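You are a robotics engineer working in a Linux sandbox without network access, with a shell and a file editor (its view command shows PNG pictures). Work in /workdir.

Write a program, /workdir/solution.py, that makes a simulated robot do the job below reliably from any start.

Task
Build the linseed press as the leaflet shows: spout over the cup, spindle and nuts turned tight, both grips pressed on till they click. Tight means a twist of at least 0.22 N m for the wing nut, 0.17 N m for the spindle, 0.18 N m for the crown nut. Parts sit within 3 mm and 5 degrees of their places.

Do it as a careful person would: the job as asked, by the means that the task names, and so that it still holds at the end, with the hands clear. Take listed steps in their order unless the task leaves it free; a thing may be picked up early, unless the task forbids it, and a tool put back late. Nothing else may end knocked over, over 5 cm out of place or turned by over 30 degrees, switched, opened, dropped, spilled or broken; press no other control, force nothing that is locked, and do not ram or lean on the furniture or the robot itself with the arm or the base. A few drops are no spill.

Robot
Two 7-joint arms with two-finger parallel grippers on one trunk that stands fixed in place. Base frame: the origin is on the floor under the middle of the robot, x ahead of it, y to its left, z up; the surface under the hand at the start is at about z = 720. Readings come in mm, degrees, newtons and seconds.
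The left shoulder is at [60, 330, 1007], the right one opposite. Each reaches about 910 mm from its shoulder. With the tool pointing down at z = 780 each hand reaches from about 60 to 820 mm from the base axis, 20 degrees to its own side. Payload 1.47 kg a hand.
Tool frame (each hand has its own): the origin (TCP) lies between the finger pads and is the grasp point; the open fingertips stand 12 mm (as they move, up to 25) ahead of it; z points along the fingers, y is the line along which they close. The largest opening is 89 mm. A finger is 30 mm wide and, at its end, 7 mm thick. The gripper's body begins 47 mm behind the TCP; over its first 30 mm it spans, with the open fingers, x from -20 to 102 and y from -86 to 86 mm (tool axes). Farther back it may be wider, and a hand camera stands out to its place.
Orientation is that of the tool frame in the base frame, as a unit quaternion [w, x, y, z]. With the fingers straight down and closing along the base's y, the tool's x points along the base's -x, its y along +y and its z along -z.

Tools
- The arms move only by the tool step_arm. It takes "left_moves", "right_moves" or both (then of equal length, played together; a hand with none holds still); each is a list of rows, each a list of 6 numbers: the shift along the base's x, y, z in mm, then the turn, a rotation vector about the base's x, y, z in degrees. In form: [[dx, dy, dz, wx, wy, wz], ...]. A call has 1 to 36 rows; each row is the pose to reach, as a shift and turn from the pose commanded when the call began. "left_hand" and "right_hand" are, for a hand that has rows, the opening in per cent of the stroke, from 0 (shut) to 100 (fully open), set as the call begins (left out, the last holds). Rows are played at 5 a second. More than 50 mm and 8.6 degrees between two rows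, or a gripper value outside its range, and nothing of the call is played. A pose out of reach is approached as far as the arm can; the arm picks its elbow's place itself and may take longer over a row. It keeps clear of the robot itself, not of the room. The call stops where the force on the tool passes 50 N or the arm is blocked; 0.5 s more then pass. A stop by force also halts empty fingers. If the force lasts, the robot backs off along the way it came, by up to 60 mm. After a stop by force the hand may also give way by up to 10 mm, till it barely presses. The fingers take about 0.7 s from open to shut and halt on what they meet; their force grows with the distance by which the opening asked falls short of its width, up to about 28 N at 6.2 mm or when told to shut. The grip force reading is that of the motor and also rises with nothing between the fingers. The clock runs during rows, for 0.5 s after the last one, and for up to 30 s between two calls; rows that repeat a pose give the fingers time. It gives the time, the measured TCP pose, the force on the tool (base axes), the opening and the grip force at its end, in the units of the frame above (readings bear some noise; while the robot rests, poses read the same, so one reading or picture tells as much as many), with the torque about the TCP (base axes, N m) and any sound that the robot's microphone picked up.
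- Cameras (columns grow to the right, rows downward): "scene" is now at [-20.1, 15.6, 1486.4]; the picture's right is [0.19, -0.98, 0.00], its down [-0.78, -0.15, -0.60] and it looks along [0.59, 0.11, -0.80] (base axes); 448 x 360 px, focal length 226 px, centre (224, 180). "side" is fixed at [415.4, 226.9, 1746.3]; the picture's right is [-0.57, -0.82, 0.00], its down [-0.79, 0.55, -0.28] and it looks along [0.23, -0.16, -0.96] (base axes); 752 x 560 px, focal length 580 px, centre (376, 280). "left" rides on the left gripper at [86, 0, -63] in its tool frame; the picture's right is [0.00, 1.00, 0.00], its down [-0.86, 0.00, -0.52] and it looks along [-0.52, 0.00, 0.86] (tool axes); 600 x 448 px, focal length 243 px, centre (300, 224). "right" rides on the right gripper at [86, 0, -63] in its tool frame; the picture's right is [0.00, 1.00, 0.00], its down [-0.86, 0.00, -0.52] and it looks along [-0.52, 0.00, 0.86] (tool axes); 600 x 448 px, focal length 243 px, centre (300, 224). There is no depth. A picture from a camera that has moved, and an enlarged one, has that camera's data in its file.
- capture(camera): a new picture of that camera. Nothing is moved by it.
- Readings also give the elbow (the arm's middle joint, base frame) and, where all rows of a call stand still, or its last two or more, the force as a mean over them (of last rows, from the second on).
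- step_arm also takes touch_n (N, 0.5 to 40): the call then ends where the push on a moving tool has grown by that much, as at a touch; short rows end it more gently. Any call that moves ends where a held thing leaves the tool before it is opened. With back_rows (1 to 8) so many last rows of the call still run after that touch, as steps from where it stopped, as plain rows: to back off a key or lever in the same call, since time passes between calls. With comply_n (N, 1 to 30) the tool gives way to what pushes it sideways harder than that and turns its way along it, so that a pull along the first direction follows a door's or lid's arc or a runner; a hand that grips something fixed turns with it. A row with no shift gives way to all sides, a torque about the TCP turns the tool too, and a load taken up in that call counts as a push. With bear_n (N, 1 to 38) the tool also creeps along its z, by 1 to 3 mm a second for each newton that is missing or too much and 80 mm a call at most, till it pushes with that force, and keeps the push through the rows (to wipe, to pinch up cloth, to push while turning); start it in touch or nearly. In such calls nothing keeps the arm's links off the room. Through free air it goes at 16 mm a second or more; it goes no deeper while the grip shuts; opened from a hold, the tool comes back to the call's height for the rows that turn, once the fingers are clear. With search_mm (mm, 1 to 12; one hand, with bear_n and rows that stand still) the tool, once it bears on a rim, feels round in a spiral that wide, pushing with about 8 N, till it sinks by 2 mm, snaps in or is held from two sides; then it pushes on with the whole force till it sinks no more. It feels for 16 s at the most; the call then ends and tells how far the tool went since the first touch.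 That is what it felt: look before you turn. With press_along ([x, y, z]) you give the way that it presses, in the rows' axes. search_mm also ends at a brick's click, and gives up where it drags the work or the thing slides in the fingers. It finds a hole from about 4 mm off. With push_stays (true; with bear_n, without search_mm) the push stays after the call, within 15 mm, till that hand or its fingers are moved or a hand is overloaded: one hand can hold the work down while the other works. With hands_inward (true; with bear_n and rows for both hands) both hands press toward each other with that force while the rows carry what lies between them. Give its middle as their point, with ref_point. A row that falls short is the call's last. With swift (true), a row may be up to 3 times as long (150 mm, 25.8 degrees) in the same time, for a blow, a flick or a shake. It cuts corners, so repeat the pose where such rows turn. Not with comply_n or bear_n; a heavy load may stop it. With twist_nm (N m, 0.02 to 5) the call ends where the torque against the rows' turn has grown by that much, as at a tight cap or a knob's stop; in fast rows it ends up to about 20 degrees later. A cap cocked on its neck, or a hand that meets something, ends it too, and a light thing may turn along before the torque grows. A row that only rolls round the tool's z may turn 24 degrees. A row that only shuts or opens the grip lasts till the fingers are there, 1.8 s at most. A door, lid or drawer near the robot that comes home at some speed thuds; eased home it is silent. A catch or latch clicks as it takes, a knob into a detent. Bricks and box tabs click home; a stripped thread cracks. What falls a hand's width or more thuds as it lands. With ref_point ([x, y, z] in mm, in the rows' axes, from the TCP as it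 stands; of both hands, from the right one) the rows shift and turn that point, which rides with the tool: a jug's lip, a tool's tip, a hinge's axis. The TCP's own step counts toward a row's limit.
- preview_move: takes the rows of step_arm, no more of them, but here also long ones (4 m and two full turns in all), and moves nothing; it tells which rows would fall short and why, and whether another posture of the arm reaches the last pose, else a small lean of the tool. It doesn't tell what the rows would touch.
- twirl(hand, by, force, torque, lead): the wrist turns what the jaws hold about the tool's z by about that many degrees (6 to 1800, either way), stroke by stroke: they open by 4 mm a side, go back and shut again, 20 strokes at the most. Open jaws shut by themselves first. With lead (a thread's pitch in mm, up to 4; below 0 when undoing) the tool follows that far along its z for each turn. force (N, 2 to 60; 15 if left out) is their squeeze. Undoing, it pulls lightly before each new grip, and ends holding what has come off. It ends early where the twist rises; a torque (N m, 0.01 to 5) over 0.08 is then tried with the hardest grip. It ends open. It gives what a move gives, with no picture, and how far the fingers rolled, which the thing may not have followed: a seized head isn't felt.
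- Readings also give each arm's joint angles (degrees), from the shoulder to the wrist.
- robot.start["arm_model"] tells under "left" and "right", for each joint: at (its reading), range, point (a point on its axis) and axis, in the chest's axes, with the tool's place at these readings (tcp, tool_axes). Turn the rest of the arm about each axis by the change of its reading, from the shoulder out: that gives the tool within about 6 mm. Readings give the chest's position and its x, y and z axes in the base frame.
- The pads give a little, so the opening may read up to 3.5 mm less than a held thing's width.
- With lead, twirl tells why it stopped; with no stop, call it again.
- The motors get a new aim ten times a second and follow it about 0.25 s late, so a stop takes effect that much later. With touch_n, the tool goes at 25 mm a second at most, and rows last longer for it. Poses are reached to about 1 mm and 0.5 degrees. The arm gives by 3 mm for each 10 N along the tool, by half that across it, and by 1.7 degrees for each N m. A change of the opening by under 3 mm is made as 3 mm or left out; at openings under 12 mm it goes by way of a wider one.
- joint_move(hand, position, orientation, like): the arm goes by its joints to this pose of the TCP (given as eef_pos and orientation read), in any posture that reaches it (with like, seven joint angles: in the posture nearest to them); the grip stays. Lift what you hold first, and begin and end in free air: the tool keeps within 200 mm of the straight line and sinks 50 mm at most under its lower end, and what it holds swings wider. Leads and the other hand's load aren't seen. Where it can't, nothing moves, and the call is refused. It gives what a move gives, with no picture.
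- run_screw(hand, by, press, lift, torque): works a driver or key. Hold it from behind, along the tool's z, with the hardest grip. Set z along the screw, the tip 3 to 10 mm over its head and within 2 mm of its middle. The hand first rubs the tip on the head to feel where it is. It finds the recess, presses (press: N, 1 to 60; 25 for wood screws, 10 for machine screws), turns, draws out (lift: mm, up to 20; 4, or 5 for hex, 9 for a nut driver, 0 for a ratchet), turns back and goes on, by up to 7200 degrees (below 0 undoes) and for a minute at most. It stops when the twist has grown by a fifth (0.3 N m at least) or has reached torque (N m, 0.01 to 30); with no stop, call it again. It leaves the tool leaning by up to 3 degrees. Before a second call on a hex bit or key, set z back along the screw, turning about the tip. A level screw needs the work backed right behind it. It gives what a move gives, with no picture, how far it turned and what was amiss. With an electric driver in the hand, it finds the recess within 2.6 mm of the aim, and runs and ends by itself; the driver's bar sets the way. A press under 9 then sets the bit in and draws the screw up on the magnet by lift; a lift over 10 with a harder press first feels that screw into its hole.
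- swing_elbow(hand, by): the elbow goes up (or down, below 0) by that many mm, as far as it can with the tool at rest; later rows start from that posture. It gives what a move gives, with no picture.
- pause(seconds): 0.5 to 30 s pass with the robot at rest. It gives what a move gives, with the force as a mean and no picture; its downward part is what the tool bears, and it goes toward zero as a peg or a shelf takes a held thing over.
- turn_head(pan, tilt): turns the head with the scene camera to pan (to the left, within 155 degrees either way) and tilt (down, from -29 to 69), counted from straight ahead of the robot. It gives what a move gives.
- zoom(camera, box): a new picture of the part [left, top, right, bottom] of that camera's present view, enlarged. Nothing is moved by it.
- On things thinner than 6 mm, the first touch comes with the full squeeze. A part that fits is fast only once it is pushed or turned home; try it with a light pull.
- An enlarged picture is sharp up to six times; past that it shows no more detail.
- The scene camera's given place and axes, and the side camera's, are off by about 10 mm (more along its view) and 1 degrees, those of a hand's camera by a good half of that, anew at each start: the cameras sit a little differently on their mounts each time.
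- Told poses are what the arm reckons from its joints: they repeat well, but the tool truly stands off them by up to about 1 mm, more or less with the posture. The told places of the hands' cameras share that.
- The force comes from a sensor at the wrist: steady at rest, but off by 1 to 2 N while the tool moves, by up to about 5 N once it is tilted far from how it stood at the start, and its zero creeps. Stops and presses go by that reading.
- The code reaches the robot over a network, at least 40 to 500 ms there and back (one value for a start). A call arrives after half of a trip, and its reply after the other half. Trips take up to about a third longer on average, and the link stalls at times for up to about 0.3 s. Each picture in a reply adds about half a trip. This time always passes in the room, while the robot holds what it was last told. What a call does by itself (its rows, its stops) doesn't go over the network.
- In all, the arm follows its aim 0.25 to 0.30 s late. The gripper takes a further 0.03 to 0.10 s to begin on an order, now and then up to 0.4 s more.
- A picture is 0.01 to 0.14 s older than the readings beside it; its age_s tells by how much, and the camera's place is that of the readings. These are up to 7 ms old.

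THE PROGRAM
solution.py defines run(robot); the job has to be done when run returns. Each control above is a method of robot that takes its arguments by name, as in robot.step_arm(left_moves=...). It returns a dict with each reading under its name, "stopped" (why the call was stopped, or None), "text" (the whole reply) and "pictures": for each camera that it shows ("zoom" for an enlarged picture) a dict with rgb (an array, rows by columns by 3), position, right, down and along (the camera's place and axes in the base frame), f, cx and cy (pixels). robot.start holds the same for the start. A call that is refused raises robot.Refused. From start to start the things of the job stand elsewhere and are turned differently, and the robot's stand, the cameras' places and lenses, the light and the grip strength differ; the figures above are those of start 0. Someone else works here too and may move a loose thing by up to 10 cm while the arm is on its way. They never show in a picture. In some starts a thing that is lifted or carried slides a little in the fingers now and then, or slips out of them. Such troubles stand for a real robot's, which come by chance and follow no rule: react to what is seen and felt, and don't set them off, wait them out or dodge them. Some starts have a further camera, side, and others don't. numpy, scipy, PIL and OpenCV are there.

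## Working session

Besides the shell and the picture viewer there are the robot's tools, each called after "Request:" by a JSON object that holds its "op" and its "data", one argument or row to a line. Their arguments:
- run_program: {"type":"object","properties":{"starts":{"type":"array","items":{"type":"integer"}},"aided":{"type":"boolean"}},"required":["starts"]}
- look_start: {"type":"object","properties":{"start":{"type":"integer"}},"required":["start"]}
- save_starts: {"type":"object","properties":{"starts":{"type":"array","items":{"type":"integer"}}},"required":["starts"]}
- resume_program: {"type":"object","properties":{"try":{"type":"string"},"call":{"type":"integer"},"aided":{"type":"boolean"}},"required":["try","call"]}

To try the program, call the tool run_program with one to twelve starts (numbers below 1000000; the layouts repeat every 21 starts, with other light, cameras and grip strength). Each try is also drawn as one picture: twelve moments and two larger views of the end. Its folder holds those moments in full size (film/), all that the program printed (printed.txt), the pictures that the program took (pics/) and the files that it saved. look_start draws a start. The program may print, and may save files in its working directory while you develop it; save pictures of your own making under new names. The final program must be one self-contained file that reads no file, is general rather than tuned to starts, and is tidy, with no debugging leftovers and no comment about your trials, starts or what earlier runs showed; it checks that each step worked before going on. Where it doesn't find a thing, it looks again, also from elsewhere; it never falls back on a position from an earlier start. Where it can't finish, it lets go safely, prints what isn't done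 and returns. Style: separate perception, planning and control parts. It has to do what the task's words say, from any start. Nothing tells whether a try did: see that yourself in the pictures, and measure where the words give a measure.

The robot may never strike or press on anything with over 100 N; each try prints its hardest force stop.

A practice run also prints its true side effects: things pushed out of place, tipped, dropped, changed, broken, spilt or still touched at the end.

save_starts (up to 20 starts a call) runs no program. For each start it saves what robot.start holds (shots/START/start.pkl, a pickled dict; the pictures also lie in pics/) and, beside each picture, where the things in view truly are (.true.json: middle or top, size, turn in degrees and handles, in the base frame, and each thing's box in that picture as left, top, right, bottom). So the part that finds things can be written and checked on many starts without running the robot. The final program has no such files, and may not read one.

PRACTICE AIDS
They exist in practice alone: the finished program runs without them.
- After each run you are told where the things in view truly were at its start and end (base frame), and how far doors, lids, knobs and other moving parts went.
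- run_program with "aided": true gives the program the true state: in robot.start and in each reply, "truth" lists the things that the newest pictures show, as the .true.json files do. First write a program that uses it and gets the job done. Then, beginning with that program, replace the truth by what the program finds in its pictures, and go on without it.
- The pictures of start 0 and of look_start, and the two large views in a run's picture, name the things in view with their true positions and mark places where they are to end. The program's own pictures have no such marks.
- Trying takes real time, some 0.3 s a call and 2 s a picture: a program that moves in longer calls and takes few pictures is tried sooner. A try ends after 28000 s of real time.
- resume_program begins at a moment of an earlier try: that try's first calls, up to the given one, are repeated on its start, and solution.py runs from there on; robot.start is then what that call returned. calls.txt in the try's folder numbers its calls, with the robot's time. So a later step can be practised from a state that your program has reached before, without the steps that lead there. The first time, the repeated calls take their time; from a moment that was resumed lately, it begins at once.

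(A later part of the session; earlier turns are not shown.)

Request:
{"op": "run_program", "data": {
  "starts": [432,433,434,435,436,437,438,439,440,441,450,451],
  "aided": false
}}

```text
start 432: the program ran to its end; ended at 1434 s after 879 calls; force stops 0; side effects: none; picture: runs/055_start432/film.png
truly, at the start (base frame, mm): press base middle [704.0, -152.0, 811.0], turned -175.0 degrees; catch cup middle [462.0, 69.0, 736.0], turned -151.0 degrees; drip pan middle [722.0, 60.0, 729.0], turned -142.0 degrees; drain plate middle [360.0, 151.0, 726.0], turned -49.0 degrees; cage ring middle [365.0, -85.0, 731.0], turned 73.0 degrees; cage ring middle [756.0, 249.0, 731.0], turned 57.0 degrees; cage ring middle [479.0, -97.0, 731.0], turned -88.0 degrees; linseed puck middle [527.0, -1.0, 732.0], turned 80.0 degrees; press piston middle [371.0, -280.0, 738.0], turned -65.0 degrees; crosshead middle [653.0, -403.0, 732.0], turned -90.0 degrees; pillar middle [721.0, -336.0, 794.0], turned -91.0 degrees; thick washer middle [450.0, -436.0, 723.0], turned -84.0 degrees; pillar middle [719.0, -456.0, 794.0], turned -91.0 degrees; thick washer middle [479.0, -173.0, 723.0], turned -165.0 degrees; turning bar middle [570.0, -398.0, 734.0], turned 88.0 degrees; wing nut middle [508.0, -311.0, 730.0], turned -166.0 degrees
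truly, at the end (base frame, mm): press base middle [662.0, -165.0, 811.0], turned -178.0 degrees; catch cup middle [660.0, -112.0, 751.0], turned -119.0 degrees; drip pan middle [663.0, -179.0, 781.0], turned -178.0 degrees; drain plate middle [663.0, -191.0, 782.0], turned -78.0 degrees; cage ring middle [662.0, -191.0, 805.0], turned 61.0 degrees; cage ring middle [662.0, -191.0, 823.0], turned -89.0 degrees; cage ring middle [663.0, -191.0, 787.0], turned -89.0 degrees; linseed puck middle [663.0, -191.0, 800.0], turned 81.0 degrees; press piston middle [663.0, -191.0, 830.0], turned -62.0 degrees; crosshead middle [663.0, -190.0, 872.0], turned 2.0 degrees; pillar middle [731.0, -187.0, 797.0], turned -74.0 degrees; thick washer middle [732.0, -188.0, 881.0], turned -144.0 degrees; pillar middle [595.0, -193.0, 797.0], turned -59.0 degrees; thick washer middle [595.0, -193.0, 881.0], turned -163.0 degrees; turning bar middle [663.0, -190.0, 930.0], turned -84.0 degrees; wing nut middle [731.0, -187.0, 894.0], turned 168.0 degrees
The wing nut is tight at 0.56 N m.
The wing nut is tight at 0.47 N m.
The spindle is tight at 0.34 N m.
The crown nut is tight at 0.29 N m.
The press is built.

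start 433: the program ran to its end; ended at 1530 s after 948 calls; force stops 0; side effects: none; picture: runs/055_start433/film.png
truly, at the start (base frame, mm): press base middle [587.0, -55.0, 811.0], turned -90.0 degrees; catch cup middle [526.0, 297.0, 736.0], turned -5.0 degrees; drip pan middle [756.0, 49.0, 729.0], turned -11.0 degrees; drain plate middle [750.0, 329.0, 726.0], turned -3.0 degrees; cage ring middle [457.0, 58.0, 731.0], turned 84.0 degrees; cage ring middle [577.0, 126.0, 731.0], turned -138.0 degrees; cage ring middle [661.0, 261.0, 731.0], turned 160.0 degrees; linseed puck middle [766.0, 234.0, 732.0], turned -5.0 degrees; press piston middle [427.0, -31.0, 738.0], turned -119.0 degrees; crosshead middle [623.0, -253.0, 732.0], turned -75.0 degrees; pillar middle [727.0, -210.0, 794.0], turned -90.0 degrees; thick washer middle [454.0, -276.0, 723.0], turned 80.0 degrees; pillar middle [727.0, -330.0, 794.0], turned -90.0 degrees; thick washer middle [373.0, -381.0, 723.0], turned 140.0 degrees; turning bar middle [838.0, -135.0, 734.0], turned 177.0 degrees; wing nut middle [718.0, -148.0, 730.0], turned -107.0 degrees
truly, at the end (base frame, mm): press base middle [587.0, -55.0, 811.0], turned -90.0 degrees; catch cup middle [534.0, -55.0, 751.0], turned -19.0 degrees; drip pan middle [601.0, -55.0, 781.0], turned -90.0 degrees; drain plate middle [613.0, -55.0, 782.0], turned -74.0 degrees; cage ring middle [612.0, -55.0, 787.0], turned 49.0 degrees; cage ring middle [613.0, -55.0, 823.0], turned -168.0 degrees; cage ring middle [612.0, -55.0, 805.0], turned 111.0 degrees; linseed puck middle [613.0, -55.0, 800.0], turned 12.0 degrees; press piston middle [613.0, -55.0, 830.0], turned -107.0 degrees; crosshead middle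 [613.0, -55.0, 872.0], turned -90.0 degrees; pillar middle [612.0, -123.0, 797.0], turned -75.0 degrees; thick washer middle [613.0, -123.0, 881.0], turned 120.0 degrees; pillar middle [612.0, 13.0, 797.0], turned -45.0 degrees; thick washer middle [612.0, 14.0, 881.0], turned 175.0 degrees; turning bar middle [613.0, -55.0, 930.0], turned 173.0 degrees; wing nut middle [612.0, -123.0, 894.0], turned 172.0 degrees
Trying again: the pan slipped out of the fingers.
Trying again: the plate slipped out of the fingers.
Trying again: the puck slipped out of the fingers.
The wing nut is tight at 0.45 N m.
The wing nut is tight at 0.46 N m.
Trying again: the spindle slipped out of the fingers.
The spindle is tight at 0.37 N m.
The crown nut is tight at 0.33 N m.
The press is built.

start 434: the program ran to its end; ended at 1345 s after 860 calls; force stops 0; side effects: none; picture: runs/055_start434/film.png
truly, at the start (base frame, mm): press base middle [599.0, -55.0, 811.0], turned -89.0 degrees; catch cup middle [806.0, 120.0, 736.0], turned -16.0 degrees; drip pan middle [770.0, -35.0, 729.0], turned -105.0 degrees; drain plate middle [518.0, 267.0, 726.0], turned 107.0 degrees; cage ring middle [609.0, 366.0, 731.0], turned -45.0 degrees; cage ring middle [591.0, 164.0, 731.0], turned -95.0 degrees; cage ring middle [745.0, 221.0, 731.0], turned -131.0 degrees; linseed puck middle [619.0, 284.0, 732.0], turned -90.0 degrees; press piston middle [835.0, -247.0, 738.0], turned -22.0 degrees; crosshead middle [333.0, -235.0, 732.0], turned -89.0 degrees; pillar middle [702.0, -240.0, 794.0], turned -99.0 degrees; thick washer middle [415.0, -119.0, 723.0], turned 179.0 degrees; pillar middle [684.0, -359.0, 794.0], turned -99.0 degrees; thick washer middle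 [429.0, -311.0, 723.0], turned 15.0 degrees; turning bar middle [602.0, -260.0, 734.0], turned -100.0 degrees; wing nut middle [726.0, -130.0, 730.0], turned -111.0 degrees
truly, at the end (base frame, mm): press base middle [599.0, -55.0, 811.0], turned -89.0 degrees; catch cup middle [546.0, -55.0, 751.0], turned 0.0 degrees; drip pan middle [612.0, -55.0, 781.0], turned -89.0 degrees; drain plate middle [624.0, -54.0, 782.0], turned 76.0 degrees; cage ring middle [624.0, -55.0, 805.0], turned -88.0 degrees; cage ring middle [623.0, -54.0, 787.0], turned -123.0 degrees; cage ring middle [624.0, -55.0, 823.0], turned -143.0 degrees; linseed puck middle [623.0, -54.0, 800.0], turned -136.0 degrees; press piston middle [623.0, -55.0, 830.0], turned 38.0 degrees; crosshead middle [624.0, -55.0, 872.0], turned -89.0 degrees; pillar middle [623.0, 13.0, 797.0], turned -59.0 degrees; thick washer middle [622.0, 13.0, 881.0], turned 179.0 degrees; pillar middle [624.0, -123.0, 797.0], turned -59.0 degrees; turning bar middle [623.0, -55.0, 930.0], turned -160.0 degrees; wing nut middle [625.0, -123.0, 894.0], turned 177.0 degrees; wing nut middle [622.0, 13.0, 894.0], turned -52.0 degrees
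The wing nut is tight at 0.47 N m.
The wing nut is tight at 0.42 N m.
The spindle is tight at 0.43 N m.
The crown nut is tight at 0.34 N m.
The press is built.

start 435: the program ran to its end; ended at 1493 s after 947 calls; force stops 0; side effects: none; picture: runs/055_start435/film.png
truly, at the start (base frame, mm): press base middle [584.0, -45.0, 811.0], turned -89.0 degrees; catch cup middle [578.0, 149.0, 736.0], turned -10.0 degrees; drip pan middle [731.0, 155.0, 729.0], turned -36.0 degrees; drain plate middle [387.0, 102.0, 726.0], turned -16.0 degrees; cage ring middle [433.0, -3.0, 731.0], turned 8.0 degrees; cage ring middle [584.0, 253.0, 731.0], turned 47.0 degrees; cage ring middle [726.0, 311.0, 731.0], turned 75.0 degrees; linseed puck middle [772.0, -78.0, 732.0], turned 151.0 degrees; press piston middle [358.0, -298.0, 738.0], turned -173.0 degrees; crosshead middle [366.0, -145.0, 732.0], turned -112.0 degrees; pillar middle [710.0, -215.0, 794.0], turned -80.0 degrees; thick washer middle [638.0, -331.0, 723.0], turned -102.0 degrees; pillar middle [730.0, -334.0, 794.0], turned -80.0 degrees; thick washer middle [469.0, -117.0, 723.0], turned -173.0 degrees; turning bar middle [565.0, -253.0, 734.0], turned 7.0 degrees; wing nut middle [804.0, -194.0, 730.0], turned 82.0 degrees
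truly, at the end (base frame, mm): press base middle [584.0, -45.0, 811.0], turned -89.0 degrees; catch cup middle [530.0, -46.0, 751.0], turned -13.0 degrees; drip pan middle [597.0, -45.0, 781.0], turned -89.0 degrees; drain plate middle [609.0, -45.0, 782.0], turned -31.0 degrees; cage ring middle [608.0, -46.0, 805.0], turned 9.0 degrees; cage ring middle [608.0, -46.0, 823.0], turned 21.0 degrees; cage ring middle [608.0, -45.0, 787.0], turned 31.0 degrees; linseed puck middle [608.0, -45.0, 800.0], turned -42.0 degrees; press piston middle [608.0, -46.0, 830.0], turned -154.0 degrees; crosshead middle [609.0, -45.0, 872.0], turned -89.0 degrees; pillar middle [608.0, 23.0, 797.0], turned -44.0 degrees; thick washer middle [608.0, 23.0, 881.0], turned -70.0 degrees; pillar middle [610.0, -113.0, 797.0], turned -60.0 degrees; thick washer middle [609.0, -113.0, 881.0], turned 173.0 degrees; turning bar middle [609.0, -45.0, 930.0], turned 41.0 degrees; wing nut middle [610.0, -113.0, 894.0], turned 84.0 degrees
Trying again: the puck slipped out of the fingers.
Trying again: the piston slipped out of the fingers.
The wing nut is tight at 0.47 N m.
The wing nut is tight at 0.44 N m.
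The spindle is tight at 0.40 N m.
The crown nut is tight at 0.33 N m.
Trying again: the grip slipped out of the fingers.
The press is built.

start 436: the program ran to its end; ended at 1391 s after 838 calls; force stops 0; side effects: none; picture: runs/055_start436/film.png
truly, at the start (base frame, mm): press base middle [537.0, -5.0, 811.0], turned -90.0 degrees; catch cup middle [404.0, 127.0, 736.0], turned 137.0 degrees; drip pan middle [722.0, 116.0, 729.0], turned -173.0 degrees; drain plate middle [413.0, 371.0, 726.0], turned 165.0 degrees; cage ring middle [513.0, 255.0, 731.0], turned 179.0 degrees; cage ring middle [612.0, 236.0, 731.0], turned -82.0 degrees; cage ring middle [643.0, 362.0, 731.0], turned 112.0 degrees; linseed puck middle [344.0, -41.0, 732.0], turned -99.0 degrees; press piston middle [516.0, -260.0, 738.0], turned 44.0 degrees; crosshead middle [397.0, -157.0, 732.0], turned 165.0 degrees; pillar middle [663.0, -154.0, 794.0], turned -102.0 degrees; thick washer middle [417.0, -71.0, 723.0], turned -46.0 degrees; pillar middle [637.0, -271.0, 794.0], turned -102.0 degrees; thick washer middle [297.0, -304.0, 723.0], turned 5.0 degrees; turning bar middle [743.0, -93.0, 734.0], turned 100.0 degrees; wing nut middle [764.0, -249.0, 730.0], turned 140.0 degrees
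truly, at the end (base frame, mm): press base middle [537.0, -5.0, 811.0], turned -90.0 degrees; catch cup middle [483.0, -5.0, 751.0], turned 152.0 degrees; drip pan middle [550.0, -5.0, 781.0], turned -90.0 degrees; drain plate middle [562.0, -5.0, 782.0], turned 120.0 degrees; cage ring middle [562.0, -5.0, 823.0], turned 153.0 degrees; cage ring middle [562.0, -5.0, 805.0], turned -116.0 degrees; cage ring middle [562.0, -4.0, 787.0], turned 67.0 degrees; linseed puck middle [562.0, -4.0, 800.0], turned -103.0 degrees; press piston middle [563.0, -5.0, 830.0], turned 61.0 degrees; crosshead middle [563.0, -5.0, 872.0], turned 90.0 degrees; pillar middle [563.0, 64.0, 797.0], turned -77.0 degrees; thick washer middle [563.0, 63.0, 881.0], turned -31.0 degrees; pillar middle [562.0, -73.0, 797.0], turned -60.0 degrees; thick washer middle [563.0, -73.0, 881.0], turned 29.0 degrees; turning bar middle [563.0, -5.0, 930.0], turned 17.0 degrees; wing nut middle [562.0, 63.0, 894.0], turned -153.0 degrees
The wing nut is tight at 0.42 N m.
The wing nut is tight at 0.50 N m.
The spindle is tight at 0.35 N m.
The crown nut is tight at 0.34 N m.
The press is built.

start 437: the program ran to its end; ended at 1364 s after 863 calls; force stops 0; side effects: none; picture: runs/055_start437/film.png
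truly, at the start (base frame, mm): press base middle [600.0, -55.0, 811.0], turned 174.0 degrees; catch cup middle [738.0, 244.0, 736.0], turned -47.0 degrees; drip pan middle [735.0, 124.0, 729.0], turned -38.0 degrees; drain plate middle [342.0, 235.0, 726.0], turned 62.0 degrees; cage ring middle [595.0, 260.0, 731.0], turned -31.0 degrees; cage ring middle [771.0, -36.0, 731.0], turned -55.0 degrees; cage ring middle [734.0, 336.0, 731.0], turned 148.0 degrees; linseed puck middle [450.0, 242.0, 732.0], turned 28.0 degrees; press piston middle [430.0, -138.0, 738.0], turned 113.0 degrees; crosshead middle [616.0, -296.0, 732.0], turned -107.0 degrees; pillar middle [736.0, -202.0, 794.0], turned -99.0 degrees; thick washer middle [861.0, -130.0, 723.0], turned -24.0 degrees; pillar middle [717.0, -320.0, 794.0], turned -99.0 degrees; thick washer middle [839.0, -375.0, 723.0], turned -132.0 degrees; turning bar middle [920.0, -277.0, 734.0], turned 110.0 degrees; wing nut middle [822.0, -220.0, 730.0], turned -98.0 degrees
truly, at the end (base frame, mm): press base middle [600.0, -55.0, 811.0], turned 174.0 degrees; catch cup middle [606.0, -2.0, 751.0], turned -98.0 degrees; drip pan middle [598.0, -68.0, 781.0], turned 173.0 degrees; drain plate middle [597.0, -80.0, 782.0], turned 38.0 degrees; cage ring middle [598.0, -80.0, 787.0], turned -70.0 degrees; cage ring middle [597.0, -80.0, 823.0], turned -118.0 degrees; cage ring middle [597.0, -80.0, 805.0], turned 92.0 degrees; linseed puck middle [598.0, -80.0, 800.0], turned 3.0 degrees; press piston middle [598.0, -80.0, 830.0], turned 105.0 degrees; crosshead middle [598.0, -79.0, 872.0], turned 174.0 degrees; pillar middle [664.0, -87.0, 797.0], turned -84.0 degrees; thick washer middle [529.0, -73.0, 881.0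], turned -20.0 degrees; pillar middle [529.0, -72.0, 797.0], turned -80.0 degrees; thick washer middle [665.0, -87.0, 881.0], turned -78.0 degrees; turning bar middle [598.0, -79.0, 930.0], turned -169.0 degrees; wing nut middle [529.0, -72.0, 894.0], turned -92.0 degrees
The wing nut is tight at 0.44 N m.
The wing nut is tight at 0.57 N m.
The spindle is tight at 0.33 N m.
The crown nut is tight at 0.35 N m.
The press is built.

start 438: the program ran to its end; ended at 1492 s after 932 calls; force stops 0; side effects: none; picture: runs/055_start438/film.png
truly, at the start (base frame, mm): press base middle [613.0, -1.0, 811.0], turned -89.0 degrees; catch cup middle [508.0, 377.0, 736.0], turned -135.0 degrees; drip pan middle [765.0, 229.0, 729.0], turned -175.0 degrees; drain plate middle [757.0, 112.0, 726.0], turned 93.0 degrees; cage ring middle [429.0, 232.0, 731.0], turned -39.0 degrees; cage ring middle [537.0, 158.0, 731.0], turned 90.0 degrees; cage ring middle [764.0, -53.0, 731.0], turned -82.0 degrees; linseed puck middle [760.0, 347.0, 732.0], turned -135.0 degrees; press piston middle [446.0, -201.0, 738.0], turned 112.0 degrees; crosshead middle [661.0, -210.0, 732.0], turned -89.0 degrees; pillar middle [725.0, -169.0, 794.0], turned -85.0 degrees; thick washer middle [427.0, 27.0, 723.0], turned 91.0 degrees; pillar middle [735.0, -289.0, 794.0], turned -85.0 degrees; thick washer middle [417.0, -52.0, 723.0], turned 152.0 degrees; turning bar middle [545.0, -280.0, 734.0], turned 57.0 degrees; wing nut middle [842.0, -137.0, 730.0], turned 31.0 degrees
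truly, at the end (base frame, mm): press base middle [613.0, -1.0, 811.0], turned -89.0 degrees; catch cup middle [560.0, -2.0, 751.0], turned -163.0 degrees; drip pan middle [627.0, -1.0, 781.0], turned -89.0 degrees; drain plate middle [638.0, -1.0, 782.0], turned 106.0 degrees; cage ring middle [638.0, -1.0, 805.0], turned -64.0 degrees; cage ring middle [638.0, 0.0, 787.0], turned 67.0 degrees; cage ring middle [638.0, -1.0, 823.0], turned -32.0 degrees; linseed puck middle [638.0, -1.0, 800.0], turned 144.0 degrees; press piston middle [638.0, -1.0, 830.0], turned 130.0 degrees; crosshead middle [639.0, 0.0, 872.0], turned -89.0 degrees; pillar middle [637.0, 67.0, 797.0], turned -57.0 degrees; thick washer middle [640.0, -68.0, 881.0], turned 76.0 degrees; pillar middle [640.0, -69.0, 797.0], turned -59.0 degrees; thick washer middle [637.0, 67.0, 881.0], turned 167.0 degrees; turning bar middle [639.0, 0.0, 930.0], turned 65.0 degrees; wing nut middle [639.0, -69.0, 894.0], turned 9.0 degrees
Trying again: the cup is not properly between the fingers.
Trying again: the puck slipped out of the fingers.
Trying again: the ring slipped out of the fingers.
The wing nut is tight at 0.54 N m.
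The wing nut is tight at 0.47 N m.
The spindle is tight at 0.39 N m.
The crown nut is tight at 0.36 N m.
The press is built.

start 439: the program ran to its end; ended at 1523 s after 878 calls; force stops 0; side effects: none; picture: runs/055_start439/film.png
truly, at the start (base frame, mm): press base middle [515.0, -58.0, 811.0], turned -93.0 degrees; catch cup middle [317.0, 194.0, 736.0], turned 148.0 degrees; drip pan middle [693.0, 111.0, 729.0], turned 113.0 degrees; drain plate middle [316.0, 283.0, 726.0], turned -163.0 degrees; cage ring middle [467.0, 129.0, 731.0], turned -135.0 degrees; cage ring middle [480.0, 228.0, 731.0], turned 100.0 degrees; cage ring middle [563.0, 168.0, 731.0], turned -7.0 degrees; linseed puck middle [741.0, -72.0, 732.0], turned -151.0 degrees; press piston middle [670.0, -60.0, 738.0], turned -13.0 degrees; crosshead middle [593.0, -258.0, 732.0], turned -95.0 degrees; pillar middle [715.0, -229.0, 794.0], turned -104.0 degrees; thick washer middle [368.0, -275.0, 723.0], turned -126.0 degrees; pillar middle [686.0, -346.0, 794.0], turned -104.0 degrees; thick washer middle [689.0, -138.0, 723.0], turned -15.0 degrees; turning bar middle [495.0, -247.0, 734.0], turned -70.0 degrees; wing nut middle [854.0, -180.0, 730.0], turned 101.0 degrees
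truly, at the end (base frame, mm): press base middle [515.0, -58.0, 811.0], turned -93.0 degrees; catch cup middle [461.0, -55.0, 751.0], turned 100.0 degrees; drip pan middle [528.0, -59.0, 781.0], turned -94.0 degrees; drain plate middle [539.0, -60.0, 782.0], turned 161.0 degrees; cage ring middle [540.0, -60.0, 823.0], turned -149.0 degrees; cage ring middle [540.0, -59.0, 787.0], turned 72.0 degrees; cage ring middle [540.0, -59.0, 805.0], turned -46.0 degrees; linseed puck middle [539.0, -59.0, 800.0], turned 13.0 degrees; press piston middle [540.0, -60.0, 830.0], turned -16.0 degrees; crosshead middle [540.0, -59.0, 872.0], turned -93.0 degrees; pillar middle [537.0, -127.0, 797.0], turned -78.0 degrees; thick washer middle [536.0, -127.0, 881.0], turned -107.0 degrees; pillar middle [543.0, 9.0, 797.0], turned -59.0 degrees; thick washer middle [544.0, 9.0, 881.0], turned 12.0 degrees; turning bar middle [540.0, -59.0, 930.0], turned -50.0 degrees; wing nut middle [536.0, -128.0, 894.0], turned 91.0 degrees
The wing nut is tight at 0.43 N m.
The wing nut is tight at 0.45 N m.
The spindle is tight at 0.37 N m.
The crown nut is tight at 0.33 N m.
Trying again: joint_move was refused: it found no way there; nothing moved.
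The press is built.

start 440: the program ran to its end; ended at 1470 s after 917 calls; force stops 0; side effects: none; picture: runs/055_start440/film.png
truly, at the start (base frame, mm): press base middle [637.0, -105.0, 811.0], turned -90.0 degrees; catch cup middle [557.0, 307.0, 736.0], turned 15.0 degrees; drip pan middle [815.0, -8.0, 729.0], turned -124.0 degrees; drain plate middle [481.0, -135.0, 726.0], turned -170.0 degrees; cage ring middle [598.0, 92.0, 731.0], turned 80.0 degrees; cage ring middle [712.0, 174.0, 731.0], turned -69.0 degrees; cage ring middle [401.0, 64.0, 731.0], turned 93.0 degrees; linseed puck middle [692.0, 65.0, 732.0], turned 98.0 degrees; press piston middle [410.0, -89.0, 738.0], turned -31.0 degrees; crosshead middle [381.0, -252.0, 732.0], turned -41.0 degrees; pillar middle [885.0, -247.0, 794.0], turned -103.0 degrees; thick washer middle [721.0, -238.0, 723.0], turned 46.0 degrees; pillar middle [858.0, -364.0, 794.0], turned -103.0 degrees; thick washer middle [533.0, -406.0, 723.0], turned -175.0 degrees; turning bar middle [741.0, -349.0, 734.0], turned -163.0 degrees; wing nut middle [628.0, -451.0, 730.0], turned 51.0 degrees
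truly, at the end (base frame, mm): press base middle [637.0, -105.0, 811.0], turned -90.0 degrees; catch cup middle [584.0, -105.0, 751.0], turned 6.0 degrees; drip pan middle [650.0, -104.0, 781.0], turned -90.0 degrees; drain plate middle [662.0, -104.0, 782.0], turned 172.0 degrees; cage ring middle [662.0, -104.0, 805.0], turned 69.0 degrees; cage ring middle [662.0, -105.0, 823.0], turned -111.0 degrees; cage ring middle [662.0, -103.0, 787.0], turned 58.0 degrees; linseed puck middle [662.0, -103.0, 800.0], turned 125.0 degrees; press piston middle [662.0, -104.0, 830.0], turned -29.0 degrees; crosshead middle [662.0, -105.0, 872.0], turned 90.0 degrees; pillar middle [662.0, -173.0, 797.0], turned -89.0 degrees; thick washer middle [661.0, -173.0, 881.0], turned 60.0 degrees; pillar middle [662.0, -37.0, 797.0], turned -66.0 degrees; thick washer middle [662.0, -37.0, 881.0], turned -135.0 degrees; turning bar middle [662.0, -105.0, 930.0], turned 111.0 degrees; wing nut middle [662.0, -37.0, 894.0], turned 10.0 degrees
Trying again: the wing nut slipped out of the fingers.
The wing nut is tight at 0.44 N m.
The wing nut is tight at 0.50 N m.
The spindle is tight at 0.42 N m.
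Trying again: the place for the bar is not clearly seen.
The crown nut is tight at 0.33 N m.
The press is built.

start 441: the program ran to its end; ended at 1808 s after 888 calls; force stops 0; side effects: none; picture: runs/055_start441/film.png
truly, at the start (base frame, mm): press base middle [603.0, 36.0, 811.0], turned -90.0 degrees; catch cup middle [485.0, 421.0, 736.0], turned 159.0 degrees; drip pan middle [717.0, 446.0, 729.0], turned 99.0 degrees; drain plate middle [526.0, 345.0, 726.0], turned 82.0 degrees; cage ring middle [651.0, 297.0, 731.0], turned -98.0 degrees; cage ring middle [774.0, 86.0, 731.0], turned -46.0 degrees; cage ring middle [765.0, 173.0, 731.0], turned -89.0 degrees; linseed puck middle [771.0, 0.0, 732.0], turned -164.0 degrees; press piston middle [819.0, -68.0, 738.0], turned 173.0 degrees; crosshead middle [665.0, -177.0, 732.0], turned -90.0 degrees; pillar middle [727.0, -110.0, 794.0], turned -90.0 degrees; thick washer middle [463.0, -198.0, 723.0], turned 54.0 degrees; pillar middle [727.0, -230.0, 794.0], turned -90.0 degrees; thick washer middle [485.0, -59.0, 723.0], turned 74.0 degrees; turning bar middle [377.0, 82.0, 734.0], turned 39.0 degrees; wing nut middle [422.0, -39.0, 730.0], turned 55.0 degrees
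truly, at the end (base frame, mm): press base middle [603.0, 36.0, 811.0], turned -90.0 degrees; catch cup middle [549.0, 36.0, 751.0], turned 129.0 degrees; drip pan middle [616.0, 36.0, 781.0], turned -90.0 degrees; drain plate middle [628.0, 36.0, 782.0], turned 68.0 degrees; cage ring middle [628.0, 36.0, 787.0], turned -112.0 degrees; cage ring middle [628.0, 37.0, 823.0], turned -57.0 degrees; cage ring middle [628.0, 37.0, 805.0], turned -105.0 degrees; linseed puck middle [628.0, 36.0, 800.0], turned 166.0 degrees; press piston middle [629.0, 36.0, 830.0], turned 157.0 degrees; crosshead middle [629.0, 37.0, 872.0], turned -90.0 degrees; pillar middle [628.0, 104.0, 797.0], turned -62.0 degrees; thick washer middle [628.0, -31.0, 881.0], turned 119.0 degrees; pillar middle [627.0, -32.0, 797.0], turned -60.0 degrees; thick washer middle [629.0, 104.0, 881.0], turned 105.0 degrees; turning bar middle [629.0, 36.0, 930.0], turned 4.0 degrees; wing nut middle [628.0, -32.0, 894.0], turned 10.0 degrees
Trying again: the wing nut slipped out of the fingers.
The wing nut is tight at 0.42 N m.
The wing nut is tight at 0.46 N m.
The spindle is tight at 0.34 N m.
The crown nut is tight at 0.33 N m.
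The press is built.

start 450: the program ran to its end; ended at 1696 s after 916 calls; force stops 0; side effects: none; picture: runs/055_start450/film.png
truly, at the start (base frame, mm): press base middle [587.0, 45.0, 811.0], turned -90.0 degrees; catch cup middle [585.0, 199.0, 736.0], turned -116.0 degrees; drip pan middle [755.0, 230.0, 729.0], turned -41.0 degrees; drain plate middle [517.0, 275.0, 726.0], turned -5.0 degrees; cage ring middle [661.0, 412.0, 731.0], turned 70.0 degrees; cage ring middle [378.0, 370.0, 731.0], turned 55.0 degrees; cage ring middle [762.0, 408.0, 731.0], turned -123.0 degrees; linseed puck middle [617.0, 293.0, 732.0], turned -39.0 degrees; press piston middle [720.0, 27.0, 738.0], turned -134.0 degrees; crosshead middle [651.0, -191.0, 732.0], turned -81.0 degrees; pillar middle [733.0, -137.0, 794.0], turned -81.0 degrees; thick washer middle [747.0, -75.0, 723.0], turned -157.0 degrees; pillar middle [751.0, -255.0, 794.0], turned -81.0 degrees; thick washer middle [354.0, -317.0, 723.0], turned 148.0 degrees; turning bar middle [783.0, 41.0, 734.0], turned -90.0 degrees; wing nut middle [464.0, -125.0, 730.0], turned -105.0 degrees
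truly, at the end (base frame, mm): press base middle [587.0, 45.0, 811.0], turned -90.0 degrees; catch cup middle [534.0, 45.0, 751.0], turned -116.0 degrees; drip pan middle [601.0, 45.0, 781.0], turned -90.0 degrees; drain plate middle [613.0, 45.0, 782.0], turned -23.0 degrees; cage ring middle [614.0, 46.0, 787.0], turned -29.0 degrees; cage ring middle [613.0, 45.0, 805.0], turned 4.0 degrees; cage ring middle [613.0, 45.0, 823.0], turned 174.0 degrees; linseed puck middle [614.0, 46.0, 800.0], turned -86.0 degrees; press piston middle [613.0, 45.0, 830.0], turned -132.0 degrees; crosshead middle [612.0, 46.0, 872.0], turned -90.0 degrees; pillar middle [612.0, -23.0, 797.0], turned -45.0 degrees; thick washer middle [612.0, 114.0, 881.0], turned -137.0 degrees; pillar middle [613.0, 113.0, 797.0], turned -45.0 degrees; thick washer middle [612.0, -23.0, 881.0], turned 164.0 degrees; turning bar middle [613.0, 46.0, 930.0], turned 66.0 degrees; wing nut middle [612.0, -23.0, 894.0], turned -170.0 degrees
Trying again: the ring slipped out of the fingers.
The wing nut is tight at 0.54 N m.
The wing nut is tight at 0.44 N m.
The spindle is tight at 0.37 N m.
The crown nut is tight at 0.31 N m.
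The press is built.

start 451: the program ran to its end; ended at 1618 s after 937 calls; force stops 0; side effects: none; picture: runs/055_start451/film.png
truly, at the start (base frame, mm): press base middle [585.0, -62.0, 811.0], turned -89.0 degrees; catch cup middle [353.0, 242.0, 736.0], turned 78.0 degrees; drip pan middle [723.0, 231.0, 729.0], turned 129.0 degrees; drain plate middle [484.0, 380.0, 726.0], turned 161.0 degrees; cage ring middle [798.0, -20.0, 731.0], turned 95.0 degrees; cage ring middle [788.0, 80.0, 731.0], turned 18.0 degrees; cage ring middle [381.0, 48.0, 731.0], turned -113.0 degrees; linseed puck middle [534.0, 198.0, 732.0], turned 101.0 degrees; press piston middle [720.0, -83.0, 738.0], turned 5.0 degrees; crosshead middle [557.0, -259.0, 732.0], turned -112.0 degrees; pillar middle [749.0, -217.0, 794.0], turned -93.0 degrees; thick washer middle [640.0, -334.0, 723.0], turned -150.0 degrees; pillar middle [743.0, -336.0, 794.0], turned -93.0 degrees; thick washer middle [649.0, -233.0, 723.0], turned -79.0 degrees; turning bar middle [373.0, -142.0, 734.0], turned -65.0 degrees; wing nut middle [816.0, -206.0, 730.0], turned 123.0 degrees
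truly, at the end (base frame, mm): press base middle [585.0, -62.0, 811.0], turned -90.0 degrees; catch cup middle [532.0, -62.0, 751.0], turned 37.0 degrees; drip pan middle [598.0, -62.0, 781.0], turned -89.0 degrees; drain plate middle [610.0, -62.0, 782.0], turned 115.0 degrees; cage ring middle [610.0, -62.0, 823.0], turned 145.0 degrees; cage ring middle [610.0, -62.0, 805.0], turned 57.0 degrees; cage ring middle [611.0, -62.0, 787.0], turned -118.0 degrees; linseed puck middle [610.0, -62.0, 800.0], turned 75.0 degrees; press piston middle [610.0, -61.0, 830.0], turned 20.0 degrees; crosshead middle [610.0, -62.0, 872.0], turned -90.0 degrees; pillar middle [611.0, -129.0, 797.0], turned -89.0 degrees; thick washer middle [610.0, 6.0, 881.0], turned -120.0 degrees; pillar middle [609.0, 6.0, 797.0], turned -45.0 degrees; thick washer middle [610.0, -129.0, 881.0], turned -74.0 degrees; turning bar middle [610.0, -62.0, 930.0], turned -114.0 degrees; wing nut middle [611.0, -130.0, 894.0], turned 79.0 degrees
Trying again: the pan slipped out of the fingers.
Trying again: the puck slipped out of the fingers.
The wing nut is tight at 0.44 N m.
The wing nut is tight at 0.52 N m.
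The spindle is tight at 0.36 N m.
The crown nut is tight at 0.28 N m.
The press is built.
```

```bash
cd /workdir; cat dev/last.py; python3 dev/last.py 055_start432 055_start433 055_start434 055_start435 055_start436 055_start437 055_start438 055_start439 055_start440 055_start441 055_start450 055_start451; cmp solution.py runs/055_start451/solution.py && echo same; grep -c "No click\|Not seen\|Stopped" runs/055_start*/printed.txt | tr '\n' ' '
```

```text
import sys,glob,re
from PIL import Image, ImageDraw
runs=sys.argv[1:]
W=400
rows=(len(runs)+1)//2
im=Image.new('RGB',(W*4,W*rows))
for i,r in enumerate(runs):
    fs=sorted(glob.glob(f'/workdir/runs/{r}/pics/*.png'),key=lambda f:int(re.findall(r'(\d+)_[a-z]+\.png',f)[0]))
    for j,f in enumerate(fs[-2:]):
        p=Image.open(f).convert('RGB'); p.thumbnail((W,W)); 
        ImageDraw.Draw(p).text((3,3),r,fill=(255,255,0))
        im.paste(p,((2*(i%2)+j)*W,(i//2)*W))
im.save('/tmp/m.png')
same
runs/055_start432/printed.txt:0 runs/055_start433/printed.txt:0 runs/055_start434/printed.txt:0 runs/055_start435/printed.txt:0 runs/055_start436/printed.txt:0 runs/055_start437/printed.txt:0 runs/055_start438/printed.txt:0 runs/055_start439/printed.txt:0 runs/055_start440/printed.txt:0 runs/055_start441/printed.txt:0 runs/055_start450/printed.txt:0 runs/055_start451/printed.txt:0 
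```

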